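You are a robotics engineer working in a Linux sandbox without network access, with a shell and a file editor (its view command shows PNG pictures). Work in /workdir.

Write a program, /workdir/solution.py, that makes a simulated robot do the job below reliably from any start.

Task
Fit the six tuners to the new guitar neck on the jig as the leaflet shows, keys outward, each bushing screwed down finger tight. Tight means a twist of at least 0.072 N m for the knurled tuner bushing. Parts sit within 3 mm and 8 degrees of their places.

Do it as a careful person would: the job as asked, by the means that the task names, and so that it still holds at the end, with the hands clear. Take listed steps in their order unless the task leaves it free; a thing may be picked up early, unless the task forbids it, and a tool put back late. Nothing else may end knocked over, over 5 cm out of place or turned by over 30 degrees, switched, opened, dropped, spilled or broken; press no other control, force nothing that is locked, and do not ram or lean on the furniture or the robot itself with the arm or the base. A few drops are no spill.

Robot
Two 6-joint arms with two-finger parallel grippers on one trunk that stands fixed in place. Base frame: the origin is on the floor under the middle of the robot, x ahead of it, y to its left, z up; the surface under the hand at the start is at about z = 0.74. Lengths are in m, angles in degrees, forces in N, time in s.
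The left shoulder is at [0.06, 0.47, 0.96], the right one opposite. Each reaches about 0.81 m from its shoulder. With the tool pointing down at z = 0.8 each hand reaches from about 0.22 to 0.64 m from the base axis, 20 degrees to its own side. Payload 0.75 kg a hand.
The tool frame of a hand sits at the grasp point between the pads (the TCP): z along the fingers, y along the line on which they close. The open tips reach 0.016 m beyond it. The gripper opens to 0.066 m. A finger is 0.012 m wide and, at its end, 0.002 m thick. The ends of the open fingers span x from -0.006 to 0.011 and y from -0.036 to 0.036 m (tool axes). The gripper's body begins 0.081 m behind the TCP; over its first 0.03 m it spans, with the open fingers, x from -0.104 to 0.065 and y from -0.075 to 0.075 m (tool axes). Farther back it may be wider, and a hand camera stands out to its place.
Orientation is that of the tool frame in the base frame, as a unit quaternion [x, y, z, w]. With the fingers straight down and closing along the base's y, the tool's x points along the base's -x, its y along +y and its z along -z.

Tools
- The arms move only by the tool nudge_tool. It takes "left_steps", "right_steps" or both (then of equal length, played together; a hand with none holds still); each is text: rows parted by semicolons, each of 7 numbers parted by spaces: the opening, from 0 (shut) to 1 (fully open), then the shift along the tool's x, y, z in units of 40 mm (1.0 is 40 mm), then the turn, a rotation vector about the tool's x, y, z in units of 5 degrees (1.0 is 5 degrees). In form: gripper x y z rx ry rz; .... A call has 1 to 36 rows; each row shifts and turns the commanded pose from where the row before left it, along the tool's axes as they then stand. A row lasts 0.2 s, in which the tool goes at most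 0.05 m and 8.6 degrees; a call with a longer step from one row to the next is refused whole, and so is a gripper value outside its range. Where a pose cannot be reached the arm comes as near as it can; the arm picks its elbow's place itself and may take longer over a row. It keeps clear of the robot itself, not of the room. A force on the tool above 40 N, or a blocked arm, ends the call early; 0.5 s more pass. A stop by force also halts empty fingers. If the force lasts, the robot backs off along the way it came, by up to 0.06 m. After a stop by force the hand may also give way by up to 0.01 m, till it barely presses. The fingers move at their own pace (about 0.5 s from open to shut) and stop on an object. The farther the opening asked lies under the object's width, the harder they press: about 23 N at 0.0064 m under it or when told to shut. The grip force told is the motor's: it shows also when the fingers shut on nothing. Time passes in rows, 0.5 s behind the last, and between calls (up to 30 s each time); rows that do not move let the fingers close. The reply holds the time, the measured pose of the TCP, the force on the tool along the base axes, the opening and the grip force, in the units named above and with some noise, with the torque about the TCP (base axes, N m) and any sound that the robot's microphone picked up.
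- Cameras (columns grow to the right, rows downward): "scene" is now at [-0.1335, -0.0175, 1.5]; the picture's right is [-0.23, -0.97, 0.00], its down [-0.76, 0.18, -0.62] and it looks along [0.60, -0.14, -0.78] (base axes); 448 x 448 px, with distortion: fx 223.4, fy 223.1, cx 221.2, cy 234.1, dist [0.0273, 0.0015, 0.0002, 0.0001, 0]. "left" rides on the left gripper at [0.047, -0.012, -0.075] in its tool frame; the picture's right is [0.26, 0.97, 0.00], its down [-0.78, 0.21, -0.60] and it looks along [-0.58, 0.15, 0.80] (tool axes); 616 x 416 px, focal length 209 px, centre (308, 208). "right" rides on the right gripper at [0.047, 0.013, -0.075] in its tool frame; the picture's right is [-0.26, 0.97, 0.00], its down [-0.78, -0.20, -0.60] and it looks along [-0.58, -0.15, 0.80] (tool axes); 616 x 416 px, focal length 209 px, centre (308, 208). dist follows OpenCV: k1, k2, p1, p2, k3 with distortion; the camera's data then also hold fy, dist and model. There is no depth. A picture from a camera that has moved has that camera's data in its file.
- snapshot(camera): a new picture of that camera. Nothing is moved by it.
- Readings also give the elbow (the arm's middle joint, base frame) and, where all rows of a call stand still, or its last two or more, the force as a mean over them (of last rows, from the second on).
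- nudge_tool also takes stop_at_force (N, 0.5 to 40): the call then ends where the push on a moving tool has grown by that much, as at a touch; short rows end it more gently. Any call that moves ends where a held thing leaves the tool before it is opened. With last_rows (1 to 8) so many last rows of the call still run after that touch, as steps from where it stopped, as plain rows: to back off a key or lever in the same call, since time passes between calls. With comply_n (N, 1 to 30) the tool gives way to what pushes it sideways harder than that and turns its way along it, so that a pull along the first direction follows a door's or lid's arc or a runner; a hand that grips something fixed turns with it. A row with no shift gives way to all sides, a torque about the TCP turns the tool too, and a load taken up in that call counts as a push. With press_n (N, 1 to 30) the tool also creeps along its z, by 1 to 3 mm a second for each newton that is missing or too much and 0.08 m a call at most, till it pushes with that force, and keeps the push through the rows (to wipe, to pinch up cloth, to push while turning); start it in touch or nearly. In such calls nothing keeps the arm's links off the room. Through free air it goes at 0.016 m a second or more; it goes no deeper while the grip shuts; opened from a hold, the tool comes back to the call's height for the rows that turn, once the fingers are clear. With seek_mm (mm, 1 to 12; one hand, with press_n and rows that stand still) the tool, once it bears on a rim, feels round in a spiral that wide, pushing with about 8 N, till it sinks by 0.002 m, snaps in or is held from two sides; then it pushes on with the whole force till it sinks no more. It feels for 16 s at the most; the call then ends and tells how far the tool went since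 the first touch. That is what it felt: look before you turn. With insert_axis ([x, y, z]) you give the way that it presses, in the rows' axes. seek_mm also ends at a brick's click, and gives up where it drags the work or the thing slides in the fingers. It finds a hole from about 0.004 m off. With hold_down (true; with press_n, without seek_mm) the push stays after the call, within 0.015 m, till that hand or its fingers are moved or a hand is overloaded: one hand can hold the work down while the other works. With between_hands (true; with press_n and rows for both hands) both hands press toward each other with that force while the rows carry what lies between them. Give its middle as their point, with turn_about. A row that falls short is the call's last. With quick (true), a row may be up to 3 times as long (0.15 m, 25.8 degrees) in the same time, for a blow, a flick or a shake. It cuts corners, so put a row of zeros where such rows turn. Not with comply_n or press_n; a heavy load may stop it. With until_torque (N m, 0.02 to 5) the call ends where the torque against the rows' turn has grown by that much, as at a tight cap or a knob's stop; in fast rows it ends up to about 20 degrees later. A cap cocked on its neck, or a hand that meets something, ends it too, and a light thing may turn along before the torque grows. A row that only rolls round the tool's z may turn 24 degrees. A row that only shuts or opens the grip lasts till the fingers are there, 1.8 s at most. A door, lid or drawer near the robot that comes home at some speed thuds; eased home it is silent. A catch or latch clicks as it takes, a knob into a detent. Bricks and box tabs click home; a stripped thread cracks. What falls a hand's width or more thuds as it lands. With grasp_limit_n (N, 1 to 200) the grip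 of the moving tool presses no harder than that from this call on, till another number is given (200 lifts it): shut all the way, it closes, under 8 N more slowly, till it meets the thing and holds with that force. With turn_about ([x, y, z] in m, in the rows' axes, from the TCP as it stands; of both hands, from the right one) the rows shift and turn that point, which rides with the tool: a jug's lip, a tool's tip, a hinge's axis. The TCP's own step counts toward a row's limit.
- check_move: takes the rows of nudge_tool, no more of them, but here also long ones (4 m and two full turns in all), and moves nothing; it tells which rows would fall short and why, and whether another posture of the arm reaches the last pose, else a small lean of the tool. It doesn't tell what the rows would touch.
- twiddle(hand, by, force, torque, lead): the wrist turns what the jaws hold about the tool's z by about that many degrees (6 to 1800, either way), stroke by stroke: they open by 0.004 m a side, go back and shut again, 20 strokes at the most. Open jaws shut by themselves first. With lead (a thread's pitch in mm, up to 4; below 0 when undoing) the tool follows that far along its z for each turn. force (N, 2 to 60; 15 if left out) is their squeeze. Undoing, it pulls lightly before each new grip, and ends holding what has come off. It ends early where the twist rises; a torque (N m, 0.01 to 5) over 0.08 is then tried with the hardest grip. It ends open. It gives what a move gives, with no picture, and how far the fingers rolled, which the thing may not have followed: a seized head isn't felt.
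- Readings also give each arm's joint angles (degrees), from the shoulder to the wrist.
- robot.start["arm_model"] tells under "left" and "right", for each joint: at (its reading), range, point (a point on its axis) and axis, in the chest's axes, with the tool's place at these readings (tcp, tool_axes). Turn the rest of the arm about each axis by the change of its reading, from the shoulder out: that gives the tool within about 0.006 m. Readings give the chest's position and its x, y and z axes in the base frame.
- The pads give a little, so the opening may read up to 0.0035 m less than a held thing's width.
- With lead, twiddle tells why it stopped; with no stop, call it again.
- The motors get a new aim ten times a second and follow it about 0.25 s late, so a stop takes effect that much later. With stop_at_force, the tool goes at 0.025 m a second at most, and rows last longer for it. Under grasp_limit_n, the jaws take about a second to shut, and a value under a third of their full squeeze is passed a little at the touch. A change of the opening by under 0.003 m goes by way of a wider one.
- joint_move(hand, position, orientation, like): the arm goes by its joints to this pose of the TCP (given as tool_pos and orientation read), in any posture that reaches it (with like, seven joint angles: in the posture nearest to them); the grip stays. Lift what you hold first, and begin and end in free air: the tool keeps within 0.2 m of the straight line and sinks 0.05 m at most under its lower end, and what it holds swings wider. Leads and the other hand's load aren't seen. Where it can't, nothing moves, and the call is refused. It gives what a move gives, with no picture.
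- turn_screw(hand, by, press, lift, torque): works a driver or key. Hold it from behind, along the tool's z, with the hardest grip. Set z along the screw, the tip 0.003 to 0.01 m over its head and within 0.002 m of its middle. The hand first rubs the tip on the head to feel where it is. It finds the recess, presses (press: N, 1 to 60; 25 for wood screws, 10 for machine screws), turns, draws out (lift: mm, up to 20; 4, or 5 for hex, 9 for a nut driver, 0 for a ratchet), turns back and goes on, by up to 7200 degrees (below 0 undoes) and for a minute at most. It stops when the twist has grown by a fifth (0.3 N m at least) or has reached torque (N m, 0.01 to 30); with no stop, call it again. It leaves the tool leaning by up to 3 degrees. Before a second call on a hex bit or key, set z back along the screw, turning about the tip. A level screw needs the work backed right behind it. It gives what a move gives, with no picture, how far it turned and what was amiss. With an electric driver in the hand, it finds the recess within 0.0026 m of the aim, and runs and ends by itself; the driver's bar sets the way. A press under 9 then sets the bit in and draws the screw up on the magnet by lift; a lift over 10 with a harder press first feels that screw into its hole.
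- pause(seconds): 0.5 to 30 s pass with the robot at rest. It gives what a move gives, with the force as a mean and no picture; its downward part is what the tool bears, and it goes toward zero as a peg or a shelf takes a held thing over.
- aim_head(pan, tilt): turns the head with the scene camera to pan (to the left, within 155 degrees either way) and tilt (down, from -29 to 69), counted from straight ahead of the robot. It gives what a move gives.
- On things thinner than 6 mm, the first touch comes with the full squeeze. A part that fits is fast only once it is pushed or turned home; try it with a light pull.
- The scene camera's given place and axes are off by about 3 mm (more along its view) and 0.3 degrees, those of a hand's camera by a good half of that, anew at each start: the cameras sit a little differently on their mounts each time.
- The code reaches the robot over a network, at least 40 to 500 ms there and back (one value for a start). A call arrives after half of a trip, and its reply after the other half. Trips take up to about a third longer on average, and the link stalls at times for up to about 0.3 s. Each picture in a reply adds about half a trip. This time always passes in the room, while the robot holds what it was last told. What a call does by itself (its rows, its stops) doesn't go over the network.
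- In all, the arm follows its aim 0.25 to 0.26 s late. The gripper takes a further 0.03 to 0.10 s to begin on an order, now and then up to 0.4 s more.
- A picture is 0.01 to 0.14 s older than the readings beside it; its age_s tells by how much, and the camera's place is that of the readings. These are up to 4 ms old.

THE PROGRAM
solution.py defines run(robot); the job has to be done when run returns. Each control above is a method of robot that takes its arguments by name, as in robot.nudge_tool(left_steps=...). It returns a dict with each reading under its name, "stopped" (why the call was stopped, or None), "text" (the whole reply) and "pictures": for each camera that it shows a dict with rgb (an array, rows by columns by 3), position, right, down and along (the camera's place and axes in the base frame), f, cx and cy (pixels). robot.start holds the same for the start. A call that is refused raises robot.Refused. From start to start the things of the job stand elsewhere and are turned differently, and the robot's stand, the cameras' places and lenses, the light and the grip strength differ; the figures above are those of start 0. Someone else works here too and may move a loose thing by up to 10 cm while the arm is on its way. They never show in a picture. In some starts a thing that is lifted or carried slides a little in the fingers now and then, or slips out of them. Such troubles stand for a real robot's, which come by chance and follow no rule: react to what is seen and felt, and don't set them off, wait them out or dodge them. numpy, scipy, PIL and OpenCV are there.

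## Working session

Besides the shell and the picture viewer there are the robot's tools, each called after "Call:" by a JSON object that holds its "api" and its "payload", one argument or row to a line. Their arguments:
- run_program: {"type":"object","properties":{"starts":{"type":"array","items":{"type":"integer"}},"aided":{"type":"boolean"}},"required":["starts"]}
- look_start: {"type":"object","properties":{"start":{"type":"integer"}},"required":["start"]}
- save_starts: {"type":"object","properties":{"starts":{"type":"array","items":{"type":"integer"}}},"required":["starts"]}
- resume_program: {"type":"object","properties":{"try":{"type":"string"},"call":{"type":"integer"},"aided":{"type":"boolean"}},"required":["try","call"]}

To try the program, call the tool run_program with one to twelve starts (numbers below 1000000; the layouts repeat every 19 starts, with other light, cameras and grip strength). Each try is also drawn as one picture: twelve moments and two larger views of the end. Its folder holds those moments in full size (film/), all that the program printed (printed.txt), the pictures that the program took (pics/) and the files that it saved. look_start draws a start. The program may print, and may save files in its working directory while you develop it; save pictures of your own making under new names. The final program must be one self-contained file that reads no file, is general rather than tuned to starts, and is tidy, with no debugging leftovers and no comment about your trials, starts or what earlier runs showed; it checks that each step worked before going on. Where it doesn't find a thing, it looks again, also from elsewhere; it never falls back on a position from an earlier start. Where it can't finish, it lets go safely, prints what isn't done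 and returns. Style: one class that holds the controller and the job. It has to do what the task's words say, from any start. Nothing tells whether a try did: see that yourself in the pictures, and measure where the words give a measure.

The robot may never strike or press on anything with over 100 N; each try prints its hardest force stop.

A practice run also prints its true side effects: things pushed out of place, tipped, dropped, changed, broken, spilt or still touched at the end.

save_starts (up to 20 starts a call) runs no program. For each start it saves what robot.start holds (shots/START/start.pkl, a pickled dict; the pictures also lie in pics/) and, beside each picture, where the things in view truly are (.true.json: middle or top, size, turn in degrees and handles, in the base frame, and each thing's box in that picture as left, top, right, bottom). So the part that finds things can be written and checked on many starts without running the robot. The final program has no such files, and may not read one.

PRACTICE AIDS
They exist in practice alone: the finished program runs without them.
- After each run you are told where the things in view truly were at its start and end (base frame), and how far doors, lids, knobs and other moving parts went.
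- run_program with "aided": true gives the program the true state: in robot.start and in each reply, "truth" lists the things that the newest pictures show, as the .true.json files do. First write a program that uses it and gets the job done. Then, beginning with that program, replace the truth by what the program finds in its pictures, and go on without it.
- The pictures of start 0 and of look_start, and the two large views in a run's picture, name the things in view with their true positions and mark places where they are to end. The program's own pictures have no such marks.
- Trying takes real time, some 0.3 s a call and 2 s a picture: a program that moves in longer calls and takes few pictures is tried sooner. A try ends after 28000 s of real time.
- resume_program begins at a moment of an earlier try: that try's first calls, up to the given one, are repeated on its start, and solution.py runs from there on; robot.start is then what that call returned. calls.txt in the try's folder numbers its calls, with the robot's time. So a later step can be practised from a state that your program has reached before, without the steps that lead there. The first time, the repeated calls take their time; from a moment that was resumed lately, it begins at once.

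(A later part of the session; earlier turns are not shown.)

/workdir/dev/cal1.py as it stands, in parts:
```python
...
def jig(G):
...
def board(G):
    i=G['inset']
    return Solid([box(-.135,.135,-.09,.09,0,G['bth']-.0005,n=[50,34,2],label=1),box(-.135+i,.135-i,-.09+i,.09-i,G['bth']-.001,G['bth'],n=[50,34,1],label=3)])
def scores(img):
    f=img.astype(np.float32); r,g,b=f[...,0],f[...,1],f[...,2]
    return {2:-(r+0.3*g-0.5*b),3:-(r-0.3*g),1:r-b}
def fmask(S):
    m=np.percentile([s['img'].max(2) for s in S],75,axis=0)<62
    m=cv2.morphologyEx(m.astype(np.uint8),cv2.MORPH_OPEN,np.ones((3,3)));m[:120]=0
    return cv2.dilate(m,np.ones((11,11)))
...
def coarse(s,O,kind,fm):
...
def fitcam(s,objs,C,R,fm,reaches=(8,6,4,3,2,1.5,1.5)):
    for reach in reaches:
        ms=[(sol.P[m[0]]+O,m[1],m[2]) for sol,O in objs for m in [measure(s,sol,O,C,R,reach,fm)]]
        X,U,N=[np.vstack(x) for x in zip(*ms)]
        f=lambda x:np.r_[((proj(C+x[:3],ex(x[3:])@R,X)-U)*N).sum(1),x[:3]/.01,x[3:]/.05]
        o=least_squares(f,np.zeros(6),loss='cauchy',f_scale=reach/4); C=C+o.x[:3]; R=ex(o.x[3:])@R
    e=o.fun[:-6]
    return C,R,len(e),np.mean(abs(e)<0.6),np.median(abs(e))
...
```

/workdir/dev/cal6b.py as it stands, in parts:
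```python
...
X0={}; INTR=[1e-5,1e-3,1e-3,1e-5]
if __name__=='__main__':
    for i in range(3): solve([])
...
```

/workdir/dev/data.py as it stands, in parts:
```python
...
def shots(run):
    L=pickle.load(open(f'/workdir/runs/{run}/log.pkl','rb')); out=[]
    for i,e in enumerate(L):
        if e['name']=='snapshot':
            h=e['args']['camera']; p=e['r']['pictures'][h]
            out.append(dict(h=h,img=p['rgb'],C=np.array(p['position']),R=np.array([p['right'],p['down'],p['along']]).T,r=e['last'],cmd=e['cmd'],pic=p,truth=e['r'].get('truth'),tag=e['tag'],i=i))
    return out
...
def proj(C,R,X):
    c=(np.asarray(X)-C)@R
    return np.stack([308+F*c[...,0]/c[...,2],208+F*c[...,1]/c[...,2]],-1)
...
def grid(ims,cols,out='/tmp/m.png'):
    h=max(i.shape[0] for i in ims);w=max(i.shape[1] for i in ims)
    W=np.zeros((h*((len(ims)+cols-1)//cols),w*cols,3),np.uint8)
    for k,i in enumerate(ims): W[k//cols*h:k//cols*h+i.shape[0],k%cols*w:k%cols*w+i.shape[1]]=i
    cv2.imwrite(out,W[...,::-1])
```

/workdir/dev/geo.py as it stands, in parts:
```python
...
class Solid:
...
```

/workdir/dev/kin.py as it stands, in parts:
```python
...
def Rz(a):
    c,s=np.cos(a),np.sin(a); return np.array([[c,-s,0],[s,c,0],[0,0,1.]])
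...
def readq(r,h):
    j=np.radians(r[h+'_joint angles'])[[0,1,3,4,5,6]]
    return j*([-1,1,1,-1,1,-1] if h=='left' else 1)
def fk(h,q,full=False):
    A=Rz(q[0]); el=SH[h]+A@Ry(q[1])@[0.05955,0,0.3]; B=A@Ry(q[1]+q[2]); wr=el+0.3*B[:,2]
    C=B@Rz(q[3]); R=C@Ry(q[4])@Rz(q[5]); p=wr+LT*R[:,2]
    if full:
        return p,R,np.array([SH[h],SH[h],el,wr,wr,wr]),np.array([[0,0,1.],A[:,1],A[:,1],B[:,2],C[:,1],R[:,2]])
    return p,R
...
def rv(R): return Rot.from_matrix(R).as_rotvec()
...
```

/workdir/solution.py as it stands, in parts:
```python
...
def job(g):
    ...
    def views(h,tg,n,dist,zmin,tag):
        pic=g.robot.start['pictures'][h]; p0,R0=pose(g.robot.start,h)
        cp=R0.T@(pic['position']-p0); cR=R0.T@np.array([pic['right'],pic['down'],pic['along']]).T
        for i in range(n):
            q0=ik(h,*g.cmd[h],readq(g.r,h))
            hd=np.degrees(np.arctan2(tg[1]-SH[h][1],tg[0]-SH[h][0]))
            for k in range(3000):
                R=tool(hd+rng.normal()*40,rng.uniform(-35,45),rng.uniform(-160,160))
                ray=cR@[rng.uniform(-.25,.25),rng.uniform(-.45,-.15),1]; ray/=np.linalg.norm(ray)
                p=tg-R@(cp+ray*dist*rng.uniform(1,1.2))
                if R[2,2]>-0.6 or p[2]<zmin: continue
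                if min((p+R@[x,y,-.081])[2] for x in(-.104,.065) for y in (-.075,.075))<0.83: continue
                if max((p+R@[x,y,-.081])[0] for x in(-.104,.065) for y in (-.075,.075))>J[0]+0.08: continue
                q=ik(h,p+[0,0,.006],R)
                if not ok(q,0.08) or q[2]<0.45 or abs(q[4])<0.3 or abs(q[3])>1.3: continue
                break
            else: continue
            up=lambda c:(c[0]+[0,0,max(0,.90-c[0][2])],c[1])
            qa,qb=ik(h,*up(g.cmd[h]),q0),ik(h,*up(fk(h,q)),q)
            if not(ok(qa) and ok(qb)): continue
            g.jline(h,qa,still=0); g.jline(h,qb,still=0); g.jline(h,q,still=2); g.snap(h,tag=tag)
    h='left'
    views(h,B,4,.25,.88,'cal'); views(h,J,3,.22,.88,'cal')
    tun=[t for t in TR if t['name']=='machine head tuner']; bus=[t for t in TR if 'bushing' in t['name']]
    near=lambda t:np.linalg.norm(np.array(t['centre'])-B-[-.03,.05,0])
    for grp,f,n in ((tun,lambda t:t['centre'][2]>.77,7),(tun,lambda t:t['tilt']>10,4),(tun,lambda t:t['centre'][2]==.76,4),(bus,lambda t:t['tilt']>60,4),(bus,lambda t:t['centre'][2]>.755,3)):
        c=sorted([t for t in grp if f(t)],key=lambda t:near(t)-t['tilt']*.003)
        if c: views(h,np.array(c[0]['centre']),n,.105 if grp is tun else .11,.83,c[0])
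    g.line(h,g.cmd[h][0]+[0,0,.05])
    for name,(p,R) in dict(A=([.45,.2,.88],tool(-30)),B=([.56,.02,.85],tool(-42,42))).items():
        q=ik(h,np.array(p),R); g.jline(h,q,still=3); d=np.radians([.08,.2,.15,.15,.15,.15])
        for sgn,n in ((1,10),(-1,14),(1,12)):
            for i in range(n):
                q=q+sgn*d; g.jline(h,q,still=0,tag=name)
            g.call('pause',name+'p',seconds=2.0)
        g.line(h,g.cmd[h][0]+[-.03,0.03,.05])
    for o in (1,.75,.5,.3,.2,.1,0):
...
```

```bash
cd /workdir/dev; python3 -c "
from data import *
for run in ['005_start0','005_start9','005_start16']:
    S=shots(run); print(run,[(s['h'][0],s['tag'] if not isinstance(s['tag'],dict) else s['tag']['name'][:5]) for s in S])
"; cat ../runs/005_start0/printed.txt | tail; ls ../runs/005_start0 ../runs/005_start0/pics | head -40; head -30 ../runs/005_start0/calls.txt | cut -c1-200
```

```text
005_start0 [('l', 'cal'), ('l', 'cal'), ('l', 'cal'), ('l', 'cal'), ('l', 'cal'), ('l', 'cal'), ('l', 'cal'), ('l', ('finger', 1)), ('l', ('finger', 0.75)), ('l', ('finger', 0.5)), ('l', ('finger', 0.3)), ('l', ('finger', 0.2)), ('l', ('finger', 0.1)), ('l', ('finger', 0)), ('r', 'cal'), ('r', 'cal'), ('r', 'cal'), ('r', 'cal'), ('r', 'head'), ('r', 'head'), ('r', 'head'), ('r', 'head'), ('r', 'head'), ('r', 'head'), ('r', 'head'), ('r', 'neck'), ('r', 'neck'), ('r', 'neck'), ('r', 'heel'), ('r', 'heel'), ('r', 'heel'), ('r', ('finger', 1)), ('r', ('finger', 0.75)), ('r', ('finger', 0.5)), ('r', ('finger', 0.3)), ('r', ('finger', 0.2)), ('r', ('finger', 0.1)), ('r', ('finger', 0))]
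005_start9 [('l', 'cal'), ('l', 'cal'), ('l', 'cal'), ('l', 'cal'), ('l', 'cal'), ('l', 'cal'), ('l', 'cal'), ('l', ('finger', 1)), ('l', ('finger', 0.75)), ('l', ('finger', 0.5)), ('l', ('finger', 0.3)), ('l', ('finger', 0.2)), ('l', ('finger', 0.1)), ('l', ('finger', 0)), ('r', 'cal'), ('r', 'cal'), ('r', 'cal'), ('r', 'head'), ('r', 'head'), ('r', 'head'), ('r', 'head'), ('r', 'head'), ('r', 'head'), ('r', 'head'), ('r', 'neck'), ('r', 'neck'), ('r', 'neck'), ('r', 'heel'), ('r', 'heel'), ('r', 'heel'), ('r', ('finger', 1)), ('r', ('finger', 0.75)), ('r', ('finger', 0.5)), ('r', ('finger', 0.3)), ('r', ('finger', 0.2)), ('r', ('finger', 0.1)), ('r', ('finger', 0))]
005_start16 [('l', 'cal'), ('l', 'cal'), ('l', 'cal'), ('l', 'cal'), ('l', 'cal'), ('l', 'cal'), ('l', 'cal'), ('l', ('finger', 1)), ('l', ('finger', 0.75)), ('l', ('finger', 0.5)), ('l', ('finger', 0.3)), ('l', ('finger', 0.2)), ('l', ('finger', 0.1)), ('l', ('finger', 0)), ('r', 'cal'), ('r', 'cal'), ('r', 'cal'), ('r', 'cal'), ('r', 'head'), ('r', 'head'), ('r', 'head'), ('r', 'head'), ('r', 'head'), ('r', 'head'), ('r', 'neck'), ('r', 'neck'), ('r', 'neck'), ('r', 'heel'), ('r', 'heel'), ('r', 'heel'), ('r', ('finger', 1)), ('r', ('finger', 0.75)), ('r', ('finger', 0.5)), ('r', ('finger', 0.3)), ('r', ('finger', 0.2)), ('r', ('finger', 0.1)), ('r', ('finger', 0))]
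../runs/005_start0:
calls.txt
film
film.png
log.pkl
pics
printed.txt
solution.py

../runs/005_start0/pics:
000_left.json
000_left.png
000_right.json
000_right.png
000_scene.json
000_scene.png
007_left.json
007_left.png
012_left.json
012_left.png
017_left.json
017_left.png
021_left.json
021_left.png
026_left.json
026_left.png
031_left.json
031_left.png
036_left.json
036_left.png
136_left.json
136_left.png
138_left.json
138_left.png
141_left.json
141_left.png
143_left.json
143_left.png
145_left.json
145_left.png
1 1.9 s joint_move
2 4.0 s joint_move
3 4.8 s nudge_tool
4 8.6 s nudge_tool
5 9.8 s nudge_tool
6 9.9 s snapshot
7 10.7 s nudge_tool
8 16.3 s nudge_tool
9 17.5 s nudge_tool
10 17.6 s snapshot
11 18.4 s nudge_tool
12 21.2 s nudge_tool
13 22.4 s nudge_tool
14 22.5 s snapshot
15 23.3 s nudge_tool
16 24.7 s nudge_tool
17 25.9 s nudge_tool
18 25.9 s snapshot
19 26.8 s nudge_tool
20 31.6 s nudge_tool
21 32.8 s nudge_tool
22 32.8 s snapshot
23 33.6 s nudge_tool
24 38.7 s nudge_tool
25 39.8 s nudge_tool
26 39.9 s snapshot
27 40.9 s nudge_tool
28 43.3 s nudge_tool
29 44.5 s nudge_tool
30 44.6 s snapshot
```

```bash
cd /workdir/dev; python3 -c "
from data import *
S=shots('005_start0')
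grid([s['img'] for s in S if s['tag']=='head'][:6],2)
"; cd /workdir; python3 - <<'E'
s=open('solution.py').read()
a=s.index("    h='left'\n    views(h,B")
s=s[:a]+'''    h='left'
    views(h,B,4,.25,.88,'cal'); views(h,J,3,.22,.88,'cal')
    tun=[t for t in TR if t['name']=='machine head tuner']; bus=[t for t in TR if 'bushing' in t['name']]
    near=lambda t:np.linalg.norm(np.array(t['centre'])-B-[-.03,.05,0])
    for grp,f,n in ((tun,lambda t:t['centre'][2]>.77 and t['tilt']<3,9),(tun,lambda t:t['tilt']>10,5),(tun,lambda t:t['centre'][2]<.765 and t['tilt']<3,5),(bus,lambda t:t['tilt']>60,5),(bus,lambda t:t['centre'][2]>.755 and t['tilt']<3,4)):
        c=sorted([t for t in grp if f(t)],key=lambda t:near(t)-t['tilt']*.003)
        if c: views(h,np.array(c[0]['centre']),n,.115,.815,c[0])
'''
s=s.replace("ray=cR@[rng.uniform(-.25,.25),rng.uniform(-.45,-.15),1]","ray=cR@[rng.uniform(-.25,.25),rng.uniform(-.45,.1),1]").replace("rng.uniform(1,1.2))","rng.uniform(1,1.25))").replace("p+[0,0,.006]","p+[0,0,.008]")
open('solution.py','w').write(s)
E
cat solution.py | tail -32
```

```text
    B=T['tuner board']; J=B+[0.07,-0.205,0]
    rng=np.random.default_rng(1)
    park={'left':([0.30,0.50,1.0],tool(0)),'right':([0.30,-0.50,1.0],tool(0))}
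    for h in park: g.jm(h,*park[h])
    def views(h,tg,n,dist,zmin,tag):
        pic=g.robot.start['pictures'][h]; p0,R0=pose(g.robot.start,h)
        cp=R0.T@(pic['position']-p0); cR=R0.T@np.array([pic['right'],pic['down'],pic['along']]).T
        for i in range(n):
            q0=ik(h,*g.cmd[h],readq(g.r,h))
            hd=np.degrees(np.arctan2(tg[1]-SH[h][1],tg[0]-SH[h][0]))
            for k in range(3000):
                R=tool(hd+rng.normal()*40,rng.uniform(-35,45),rng.uniform(-160,160))
                ray=cR@[rng.uniform(-.25,.25),rng.uniform(-.45,.1),1]; ray/=np.linalg.norm(ray)
                p=tg-R@(cp+ray*dist*rng.uniform(1,1.25))
                if R[2,2]>-0.6 or p[2]<zmin: continue
                if min((p+R@[x,y,-.081])[2] for x in(-.104,.065) for y in (-.075,.075))<0.83: continue
                if max((p+R@[x,y,-.081])[0] for x in(-.104,.065) for y in (-.075,.075))>J[0]+0.08: continue
                q=ik(h,p+[0,0,.008],R)
                if not ok(q,0.08) or q[2]<0.45 or abs(q[4])<0.3 or abs(q[3])>1.3: continue
                break
            else: continue
            up=lambda c:(c[0]+[0,0,max(0,.90-c[0][2])],c[1])
            qa,qb=ik(h,*up(g.cmd[h]),q0),ik(h,*up(fk(h,q)),q)
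            if not(ok(qa) and ok(qb)): continue
            g.jline(h,qa,still=0); g.jline(h,qb,still=0); g.jline(h,q,still=2); g.snap(h,tag=tag)
    h='left'
    views(h,B,4,.25,.88,'cal'); views(h,J,3,.22,.88,'cal')
    tun=[t for t in TR if t['name']=='machine head tuner']; bus=[t for t in TR if 'bushing' in t['name']]
    near=lambda t:np.linalg.norm(np.array(t['centre'])-B-[-.03,.05,0])
    for grp,f,n in ((tun,lambda t:t['centre'][2]>.77 and t['tilt']<3,9),(tun,lambda t:t['tilt']>10,5),(tun,lambda t:t['centre'][2]<.765 and t['tilt']<3,5),(bus,lambda t:t['tilt']>60,5),(bus,lambda t:t['centre'][2]>.755 and t['tilt']<3,4)):
        c=sorted([t for t in grp if f(t)],key=lambda t:near(t)-t['tilt']*.003)
        if c: views(h,np.array(c[0]['centre']),n,.115,.815,c[0])
```

View /tmp/m.png

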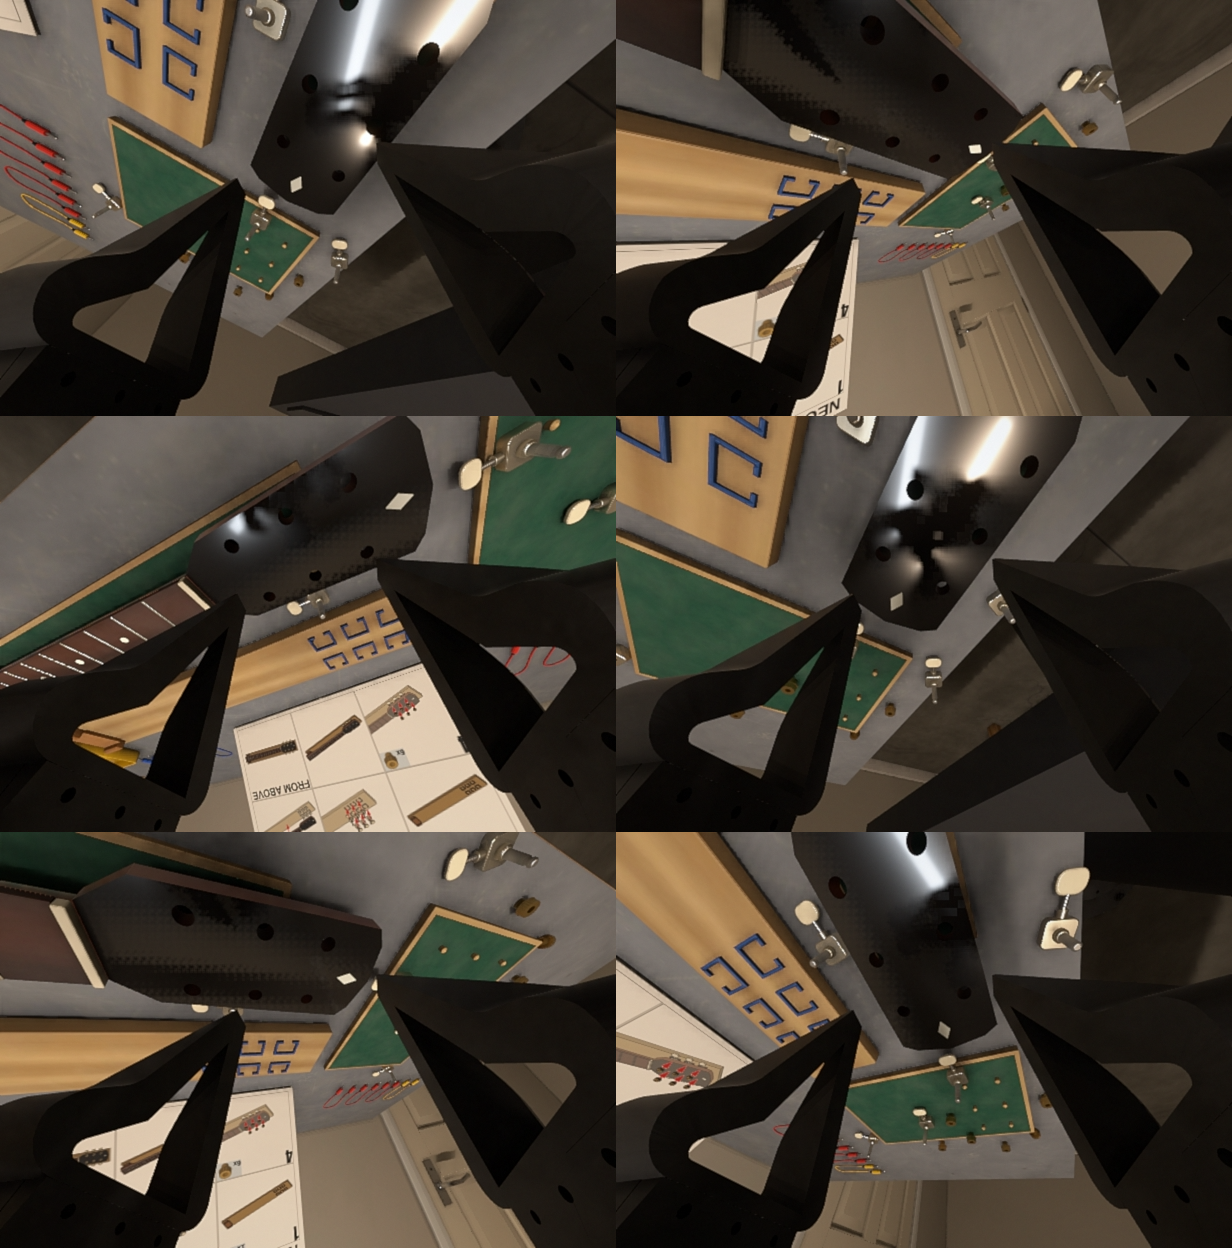

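Call:
{"api": "run_program", "payload": {
  "starts": [0,9,16,6],
  "aided": true
}}

```text
start 0: the program ran to its end; ended at 157 s after 102 calls; force stops 0; side effects: none; picture: runs/006_start0/film.png
truly, at the start (base frame, m): machine head tuner middle [0.489, 0.169, 0.772], turned 178.0 degrees; machine head tuner middle [0.64, 0.23, 0.76], turned -125.0 degrees; machine head tuner middle [0.295, -0.042, 0.76], turned 162.0 degrees; machine head tuner middle [0.413, 0.078, 0.772], turned -175.0 degrees; machine head tuner middle [0.469, -0.096, 0.76], turned -177.0 degrees; machine head tuner middle [0.305, 0.087, 0.76], turned -148.0 degrees; new guitar neck middle [0.391, -0.296, 0.781], turned -91.0 degrees; knurled tuner bushing middle [0.34, 0.263, 0.747], turned 8.0 degrees; knurled tuner bushing middle [0.391, 0.304, 0.748], turned -148.0 degrees; knurled tuner bushing middle [0.435, 0.238, 0.76], turned -23.0 degrees; knurled tuner bushing middle [0.319, 0.179, 0.748], turned -39.0 degrees; knurled tuner bushing middle [0.502, 0.285, 0.748], turned -179.0 degrees; knurled tuner bushing middle [0.449, 0.177, 0.76], turned 36.0 degrees; tuner board middle [0.475, 0.165, 0.749], turned -90.0 degrees; neck board middle [0.391, -0.319, 0.756], turned -91.0 degrees; tuner jig middle [0.545, -0.275, 0.759], turned -90.0 degrees
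truly, at the end (base frame, m): machine head tuner middle [0.489, 0.169, 0.772], turned 178.0 degrees; machine head tuner middle [0.64, 0.23, 0.76], turned -125.0 degrees; machine head tuner middle [0.295, -0.042, 0.76], turned 162.0 degrees; machine head tuner middle [0.413, 0.078, 0.772], turned -175.0 degrees; machine head tuner middle [0.469, -0.096, 0.76], turned -177.0 degrees; machine head tuner middle [0.305, 0.087, 0.76], turned -148.0 degrees; new guitar neck middle [0.391, -0.296, 0.781], turned -91.0 degrees; knurled tuner bushing middle [0.391, 0.304, 0.748], turned -148.0 degrees; knurled tuner bushing middle [0.435, 0.238, 0.76], turned -23.0 degrees; knurled tuner bushing middle [0.502, 0.285, 0.748], turned -179.0 degrees; knurled tuner bushing middle [0.449, 0.177, 0.76], turned 36.0 degrees; tuner board middle [0.475, 0.165, 0.749], turned -90.0 degrees; red mini plug middle [0.724, 0.232, 0.745], turned 90.0 degrees; red mini plug middle [0.724, 0.268, 0.745], turned 90.0 degrees; red mini plug middle [0.724, 0.198, 0.745], turned 90.0 degrees; red mini plug middle [0.724, 0.302, 0.745], turned 90.0 degrees

start 9: the program ran to its end; ended at 161 s after 94 calls; force stops 0; side effects: none; picture: runs/006_start9/film.png
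truly, at the start (base frame, m): machine head tuner middle [0.416, 0.184, 0.747], turned -100.0 degrees; machine head tuner middle [0.426, 0.363, 0.772], turned 104.0 degrees; machine head tuner middle [0.344, 0.293, 0.76], turned -167.0 degrees; machine head tuner middle [0.677, 0.266, 0.765], turned 136.0 degrees; machine head tuner middle [0.478, 0.209, 0.76], turned -76.0 degrees; machine head tuner middle [0.703, 0.345, 0.76], turned -25.0 degrees; new guitar neck middle [0.454, -0.171, 0.781], turned -90.0 degrees; knurled tuner bushing middle [0.51, 0.457, 0.748], turned -80.0 degrees; knurled tuner bushing middle [0.384, 0.411, 0.747], turned 45.0 degrees; knurled tuner bushing middle [0.365, 0.108, 0.748], turned 116.0 degrees; knurled tuner bushing middle [0.34, 0.233, 0.748], turned -136.0 degrees; knurled tuner bushing middle [0.438, 0.457, 0.748], turned -46.0 degrees; knurled tuner bushing middle [0.655, 0.421, 0.747], turned 173.0 degrees; tuner board middle [0.525, 0.315, 0.749], turned -90.0 degrees; neck board middle [0.454, -0.193, 0.756], turned -90.0 degrees; tuner jig middle [0.595, -0.125, 0.759], turned -90.0 degrees
truly, at the end (base frame, m): machine head tuner middle [0.416, 0.184, 0.747], turned -100.0 degrees; machine head tuner middle [0.426, 0.363, 0.772], turned 104.0 degrees; machine head tuner middle [0.344, 0.293, 0.76], turned -167.0 degrees; machine head tuner middle [0.677, 0.266, 0.765], turned 136.0 degrees; machine head tuner middle [0.478, 0.209, 0.76], turned -76.0 degrees; machine head tuner middle [0.703, 0.345, 0.76], turned -25.0 degrees; new guitar neck middle [0.454, -0.171, 0.781], turned -90.0 degrees; knurled tuner bushing middle [0.384, 0.411, 0.747], turned 45.0 degrees; knurled tuner bushing middle [0.34,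 0.233, 0.748], turned -136.0 degrees; knurled tuner bushing middle [0.438, 0.457, 0.748], turned -46.0 degrees; tuner board middle [0.525, 0.315, 0.749], turned -90.0 degrees; neck board middle [0.454, -0.193, 0.756], turned -90.0 degrees; yellow scrap tray middle [0.665, -0.532, 0.753], turned -90.0 degrees

start 16: the program ran to its end; ended at 208 s after 122 calls; force stops 0; side effects: none; picture: runs/006_start16/film.png
truly, at the start (base frame, m): machine head tuner middle [0.509, 0.216, 0.772], turned 173.0 degrees; machine head tuner middle [0.616, 0.261, 0.772], turned 171.0 degrees; machine head tuner middle [0.546, 0.36, 0.76], turned -64.0 degrees; machine head tuner middle [0.371, 0.164, 0.751], turned 152.0 degrees; machine head tuner middle [0.468, 0.354, 0.76], turned -174.0 degrees; machine head tuner middle [0.662, 0.186, 0.772], turned -67.0 degrees; new guitar neck middle [0.427, -0.251, 0.781], turned -90.0 degrees; knurled tuner bushing middle [0.439, 0.323, 0.747], turned 79.0 degrees; knurled tuner bushing middle [0.502, -0.082, 0.748], turned -150.0 degrees; knurled tuner bushing middle [0.355, 0.033, 0.748], turned -43.0 degrees; knurled tuner bushing middle [0.582, 0.314, 0.748], turned -27.0 degrees; knurled tuner bushing middle [0.656, 0.257, 0.76], turned -95.0 degrees; tuner board middle [0.55, 0.209, 0.749], turned -86.0 degrees; neck board middle [0.427, -0.274, 0.756], turned -90.0 degrees
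truly, at the end (base frame, m): machine head tuner middle [0.582, 0.174, 0.772], turned 179.0 degrees; machine head tuner middle [0.616, 0.261, 0.772], turned 171.0 degrees; machine head tuner middle [0.546, 0.36, 0.76], turned -64.0 degrees; machine head tuner middle [0.371, 0.164, 0.751], turned 152.0 degrees; machine head tuner middle [0.468, 0.354, 0.76], turned -174.0 degrees; machine head tuner middle [0.662, 0.186, 0.772], turned -67.0 degrees; new guitar neck middle [0.427, -0.251, 0.781], turned -90.0 degrees; knurled tuner bushing middle [0.582, 0.314, 0.748], turned -27.0 degrees; knurled tuner bushing middle [0.656, 0.257, 0.76], turned -95.0 degrees; tuner board middle [0.55, 0.209, 0.749], turned -86.0 degrees; red mini plug middle [0.774, 0.248, 0.745], turned 90.0 degrees; red mini plug middle [0.774, 0.282, 0.745], turned 90.0 degrees; red mini plug middle [0.774, 0.212, 0.745], turned 90.0 degrees; red mini plug middle [0.774, 0.318, 0.745], turned 90.0 degrees; red mini plug middle [0.774, 0.352, 0.745], turned 90.0 degrees; red mini plug middle [0.774, 0.388, 0.745], turned 90.0 degrees

start 6: the program ran to its end; ended at 188 s after 106 calls; force stops 0; side effects: none; picture: runs/006_start6/film.png
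truly, at the start (base frame, m): machine head tuner middle [0.374, 0.324, 0.76], turned 166.0 degrees; machine head tuner middle [0.468, 0.16, 0.772], turned -30.0 degrees; machine head tuner middle [0.658, 0.132, 0.772], turned -159.0 degrees; machine head tuner middle [0.659, 0.325, 0.76], turned -96.0 degrees; machine head tuner middle [0.648, 0.188, 0.772], turned 78.0 degrees; machine head tuner middle [0.44, 0.327, 0.76], turned 89.0 degrees; new guitar neck middle [0.428, -0.266, 0.781], turned -83.0 degrees; knurled tuner bushing middle [0.625, 0.246, 0.76], turned 78.0 degrees; knurled tuner bushing middle [0.532, 0.296, 0.76], turned -159.0 degrees; knurled tuner bushing middle [0.573, 0.239, 0.76], turned -60.0 degrees; knurled tuner bushing middle [0.484, 0.363, 0.748], turned 63.0 degrees; knurled tuner bushing middle [0.355, 0.238, 0.748], turned 2.0 degrees; knurled tuner bushing middle [0.359, 0.273, 0.747], turned -19.0 degrees; tuner board middle [0.525, 0.215, 0.749], turned -90.0 degrees; neck board middle [0.431, -0.288, 0.756], turned -83.0 degrees; tuner jig middle [0.595, -0.225, 0.759], turned -90.0 degrees
truly, at the end (base frame, m): machine head tuner middle [0.374, 0.324, 0.76], turned 166.0 degrees; machine head tuner middle [0.468, 0.16, 0.772], turned -30.0 degrees; machine head tuner middle [0.658, 0.132, 0.772], turned -159.0 degrees; machine head tuner middle [0.659, 0.325, 0.76], turned -96.0 degrees; machine head tuner middle [0.648, 0.188, 0.772], turned 78.0 degrees; machine head tuner middle [0.44, 0.327, 0.76], turned 89.0 degrees; new guitar neck middle [0.428, -0.266, 0.781], turned -83.0 degrees; knurled tuner bushing middle [0.532, 0.296, 0.76], turned -159.0 degrees; knurled tuner bushing middle [0.484, 0.363, 0.748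], turned 63.0 degrees; knurled tuner bushing middle [0.355, 0.238, 0.748], turned 2.0 degrees; tuner board middle [0.525, 0.215, 0.749], turned -90.0 degrees; yellow mini plug middle [0.774, 0.422, 0.745], turned 90.0 degrees; yellow mini plug middle [0.774, 0.458, 0.745], turned 90.0 degrees; neck board middle [0.431, -0.288, 0.756], turned -83.0 degrees
```

```bash
cd /workdir/dev; cat > look1.py <<'E'
from data import *
def crop(s,half=55,z=3):
    t=[x for x in s['truth'] if x['name']==s['tag']['name']]
    t=min(t,key=lambda x:np.linalg.norm(np.array(x['centre'])-s['tag']['centre']))
    b=t['box']; cx,cy=(b[0]+b[2])/2,(b[1]+b[3])/2
    M=np.array([[z,0,-(cx-half)*z],[0,z,-(cy-half)*z]],float)
    im=cv2.warpAffine(s['img'],M,(2*half*z,2*half*z),flags=cv2.INTER_CUBIC)
    cv2.putText(im,'%d t%d y%d'%(s['i'],t['tilt'],t['yaw']),(3,12),0,.45,(255,255,0))
    return im
if __name__=='__main__':
    S=[s for r in sys.argv[2:] for s in shots(r) if isinstance(s['tag'],dict) and sys.argv[1] in s['tag']['name']]
    print(len(S))
    if sys.argv[1]=='head': grid([crop(s) for s in S][:16],4)
    else: grid([crop(s,27,6) for s in S][:16],4)
E
python3 look1.py head 006_start0 006_start9
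```

```text
29Traceback (most recent call last):
  File "/workdir/dev/look1.py", line 13, in <module>
    if sys.argv[1]=='head': grid([crop(s) for s in S][:16],4)
                                  ~~~~^^^
  File "/workdir/dev/look1.py", line 5, in crop
    b=t['box']; cx,cy=(b[0]+b[2])/2,(b[1]+b[3])/2
      ~^^^^^^^
KeyError: 'box'
```

View /tmp/m.png

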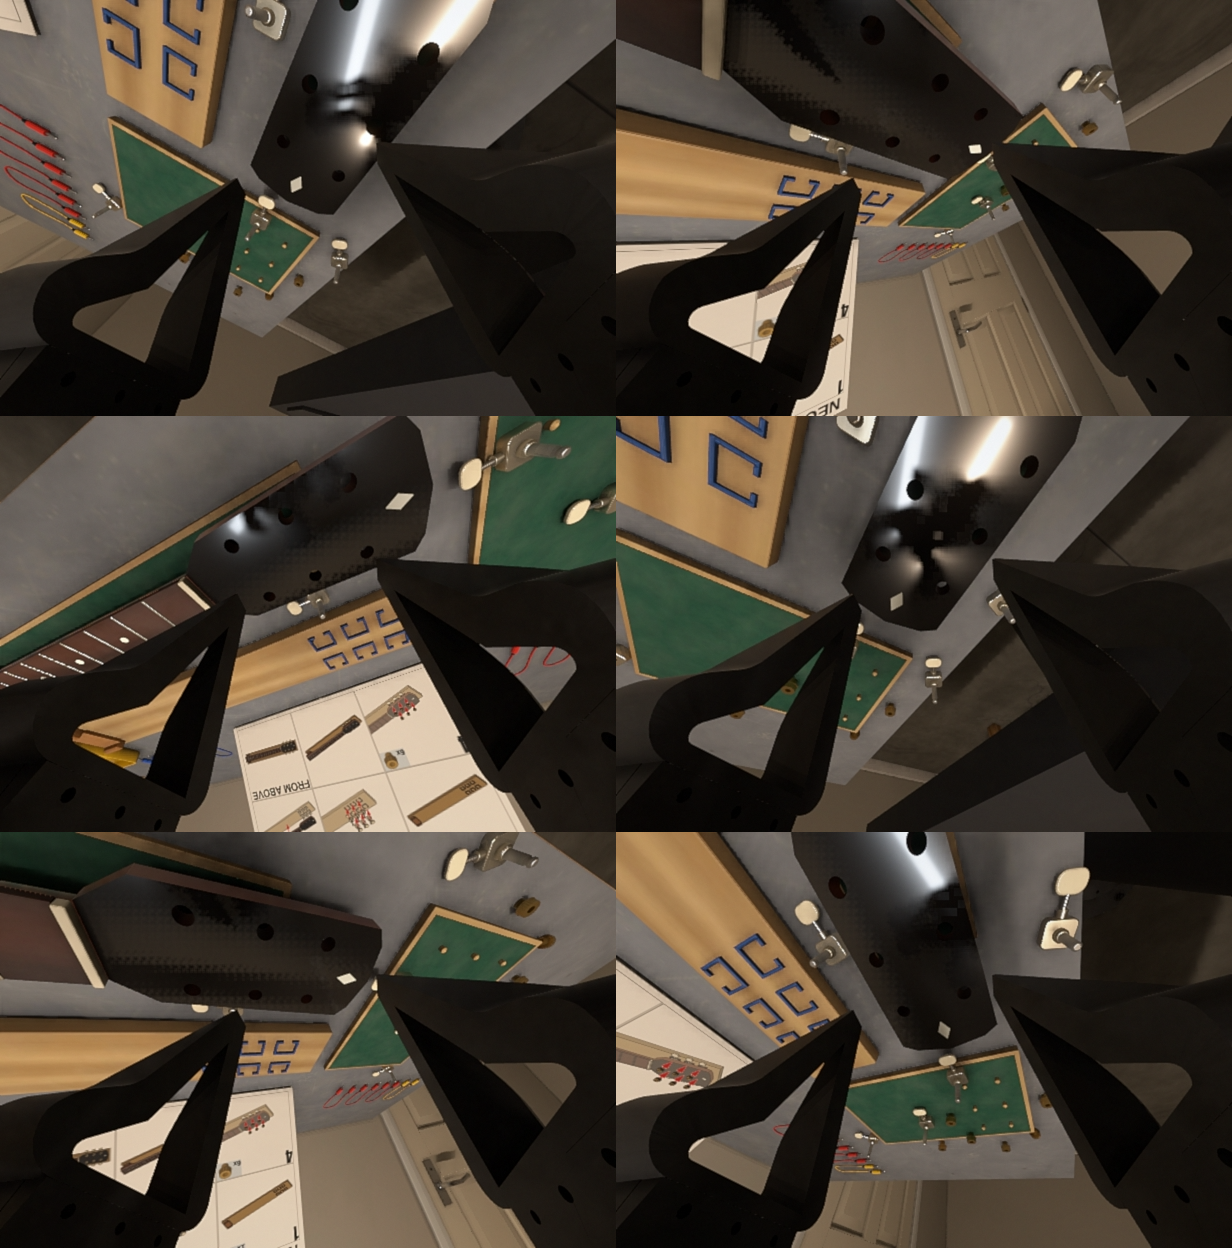

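```bash
cd /workdir/dev; python3 -c "
from data import *
S=shots('006_start0'); print(S[9]['truth'][0]); print(S[9]['pic'].keys())"; ls ../runs/006_start0/pics | head -12
```

```text
{'name': 'machine head tuner', 'centre': [0.489, 0.169, 0.772], 'size': [0.022, 0.047, 0.04], 'yaw': 178.0, 'tilt': 0, 'foot_top_z': [0.752, 0.792]}
dict_keys(['position', 'right', 'down', 'along', 'f', 'cx', 'cy', 'age_s', 'rgb'])
000_left.json
000_left.png
000_right.json
000_right.png
000_scene.json
000_scene.png
007_left.json
007_left.png
012_left.json
012_left.png
017_left.json
017_left.png
```

```bash
cd /workdir/dev; cat > cal7.py <<'E'
from cal1 import *
G=dict(ax=.0105,ay=.0115,w=.003,h=.003,sx=.024,sy=.042,y0=.257,stub=.0056,th=.020,inset=.005,bth=.012)
def model(s,x):
    h=s['h']; q=readq(s['r'],h); p,R=fk(h,q); p1,R1=fk(h,q+x[:6])
    return p1+R1@R.T@(s['C']-p)+x[6:9],R1@R.T@s['R']
def rot_solid(sol,a):
    ps=[]
    for p in sol.parts:
        p=dict(p)
        for k in 'PTABNV': p[k]=p[k]@Rz(a).T
        ps.append(p)
    return Solid(ps)
if __name__=='__main__':
    ALL=[]
    for run,h in [('006_start0','left'),('006_start9','left'),('006_start16','left'),('006_start6','left'),('005_start0','right'),('005_start9','right'),('005_start16','right')]:
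        S=[s for s in shots(run) if s['h']==h and not isinstance(s['tag'],tuple)]; fm=fmask(S)
        tr=lambda n:[t for s in S for t in s['truth'] if t['name']==n]
        TB=tr('tuner board')[0]; OB=np.r_[TB['centre'][:2],.74]; OJ=np.array([.595,-.225,.74]) if '16' in run else OB-[-.07,.44,0]
        objs=[(jig(G),OJ),(rot_solid(board(G),np.radians(TB['yaw']+90)),OB)]
        good=[]; x=np.zeros(9)
        def refit():
            def f(x):
                return np.concatenate([np.r_[(c-s['Ct'])/.003,rv(r@s['Rt'].T)/.015] for s in good for c,r in [model(s,x)]]+[x[:6]/.08,x[6:]/.01])
            return least_squares(f,x,loss='cauchy').x
        for k,s in enumerate(S):
            s['sc']=scores(s['img'])
            if s['tag']=='cal':
                kind='jig' if h=='right' or k>=4 else 'board'
                C,R=coarse(s,OJ if kind=='jig' else OB,kind,fm); re=(8,6,4,3,2,1.5,1.5)
            else: C,R=model(s,x); re=(6,4,3,2,1.5,1.5)
            try: C,R,n,fr,md=fitcam(s,objs,C,R,fm,re)
            except Exception as e: n=fr=0
            s.update(Ct=C,Rt=R,fr=fr,n=n,fm=fm,OJ=OJ,OB=OB,run=run); del s['sc']
            if fr>.55 and n>40: good.append(s); x=refit()
        for s in S: s['Cm'],s['Rm']=model(s,x)
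        print(run,h,np.degrees(x[:6]).round(1),(x[6:]*1000).round(1),' '.join('%.2f/%d'%(s['fr'],s['n']) for s in S)); ALL+=S
    pickle.dump(ALL,open('/tmp/cal7.pkl','wb'))
E
time python3 cal7.py
cat > look1.py <<'E'
from data import *
ALL=pickle.load(open('/tmp/cal7.pkl','rb'))
def crop(s,half=55,z=3):
    t=[x for x in s['truth'] if x['name']==s['tag']['name']]
    t=min(t,key=lambda x:np.linalg.norm(np.array(x['centre'])-s['tag']['centre']))
    cx,cy=proj(s['Cm'],s['Rm'],t['centre'])
    M=np.array([[z,0,-(cx-half)*z],[0,z,-(cy-half)*z]],float)
    im=cv2.warpAffine(s['img'],M,(2*half*z,2*half*z),flags=cv2.INTER_CUBIC)
    cv2.putText(im,'%s %d t%d y%d'%(s['run'][9:],s['i'],t['tilt'],t['yaw']),(3,12),0,.45,(255,255,0))
    return im
if __name__=='__main__':
    S=[s for s in ALL if isinstance(s['tag'],dict) and sys.argv[1] in s['tag']['name']][int(sys.argv[2]):]
    print(len(S))
    if sys.argv[1]=='head': grid([crop(s) for s in S][:16],4)
    else: grid([crop(s,27,6) for s in S][:16],4)
E
python3 look1.py head 0
```

```text
006_start0 left [ 1.3 -0.3  0.1 -4.3  0.2  2.6] [1.1 2.  2. ] 0.99/284 0.43/284 0.66/340 0.84/225 0.93/720 0.95/601 0.94/703 0.86/189 0.98/177 0.88/375 1.00/135 0.86/661 0.80/695 1.00/156 0.99/151 1.00/142 1.00/27 0.87/108 0.82/240 1.00/41 0.65/158 0.79/690 0.81/333 0.99/147 0.87/155
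006_start9 left [-1.   0.7 -0.6  3.6  1.  -2.9] [ 0.4 -1.1  2.8] 0.66/504 0.67/369 0.64/270 0.87/698 0.94/557 0.99/576 0.99/634 0.99/155 0.83/561 1.00/132 0.95/156 0.92/166 0.82/612 1.00/287 0.86/357 1.00/119 0.95/367 0.95/315 0.91/357 0.96/439 0.96/190 0.89/211 1.00/84
006_start16 left [ 1.3  1.6 -2.  -2.7 -0.9 -0.5] [-13.4  -0.7   5.4] 0.99/285 0.65/435 0.73/401 0.67/217 0.94/502 0.94/821 0.93/547 0.86/183 0.90/321 0.83/160 0.81/644 0.90/682 0.97/115 1.00/79 1.00/89 0.79/391 1.00/46 0.86/276 1.00/26 1.00/11 1.00/40 0.81/399 0.80/60 0.87/708 0.73/330 1.00/8 0.88/310 0.82/841 0.95/74 0.97/88
006_start6 left [ 1.   0.8 -1.4 -3.7  0.2 -1.9] [-4.5  2.5 -2.4] 0.99/272 0.64/433 0.73/410 0.95/332 0.96/689 0.96/547 0.95/666 0.89/602 0.83/672 1.00/118 0.94/502 0.89/663 0.89/209 0.93/445 0.95/579 1.00/181 0.91/375 1.00/52 0.99/75 0.86/660 1.00/6 0.89/560 0.97/117 0.97/133 0.88/572 0.99/80
005_start0 right [ 0.8  0.5 -0.2 -2.7 -1.  -1.4] [-3.2 -0.2 -1.4] 0.98/569 0.70/408 0.96/790 0.97/748 0.91/389 0.87/340 0.99/523 0.94/309 0.87/401 0.86/597 0.99/99 1.00/13 nan/0 0.90/88 0.96/25 1.00/43 0.70/123
005_start9 right [-0.2  0.1 -0.   0.4 -0.8  3.4] [-4.  -0.6 -1.1] 0.97/636 0.96/621 0.95/524 0.98/130 0.97/540 0.94/526 0.87/210 0.95/581 0.93/539 0.90/366 0.98/51 0.94/51 1.00/77 0.95/231 nan/0 1.00/12
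005_start16 right [ 0.7  1.4 -1.4  3.1  3.  -1.5] [19.6 -4.3  2.6] 0.93/694 0.66/196 0.66/241 0.56/269 0.98/65 0.81/16 0.52/178 0.93/607 nan/0 0.80/5 0.87/63 0.92/13 0.82/17 nan/0 1.00/1 nan/0
62
numpy/_core/fromnumeric.py:3860: RuntimeWarning: Mean of empty slice.
  return _methods._mean(a, axis=axis, dtype=dtype,
numpy/_core/_methods.py:144: RuntimeWarning: invalid value encountered in scalar divide
  ret = ret.dtype.type(ret / rcount)

real	1m42.197s
user	1m41.634s
sys	0m0.652s
```

View /tmp/m.png

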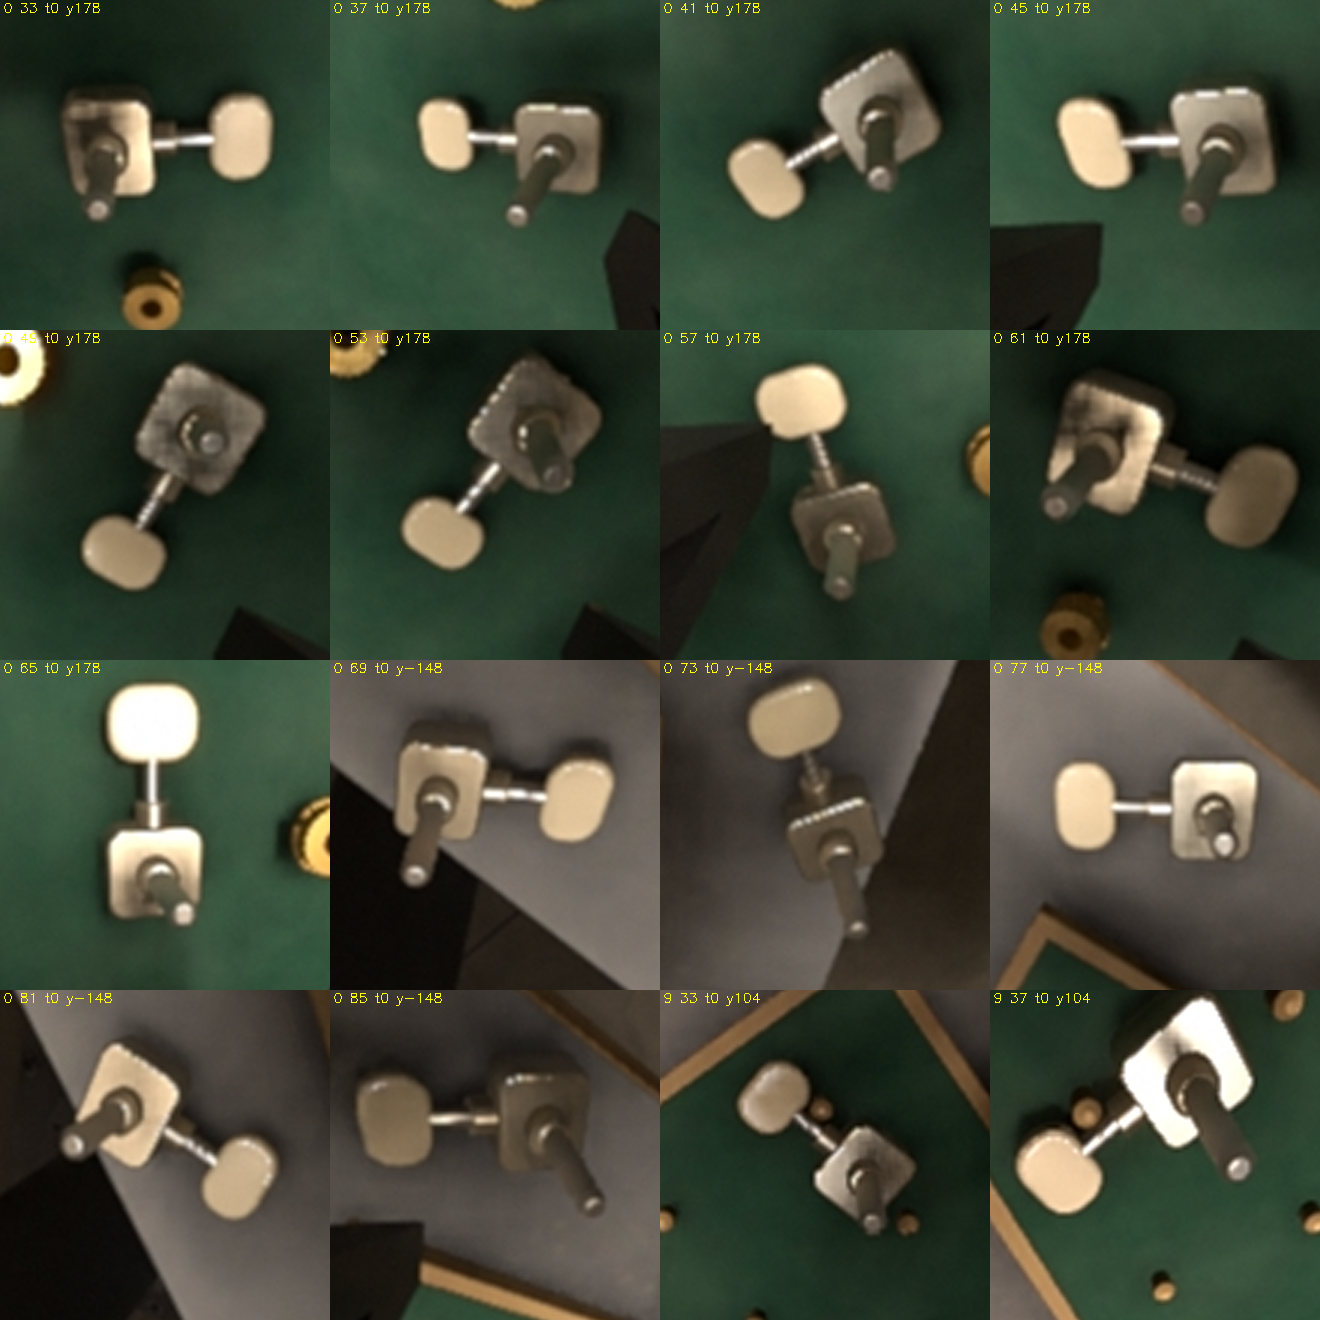

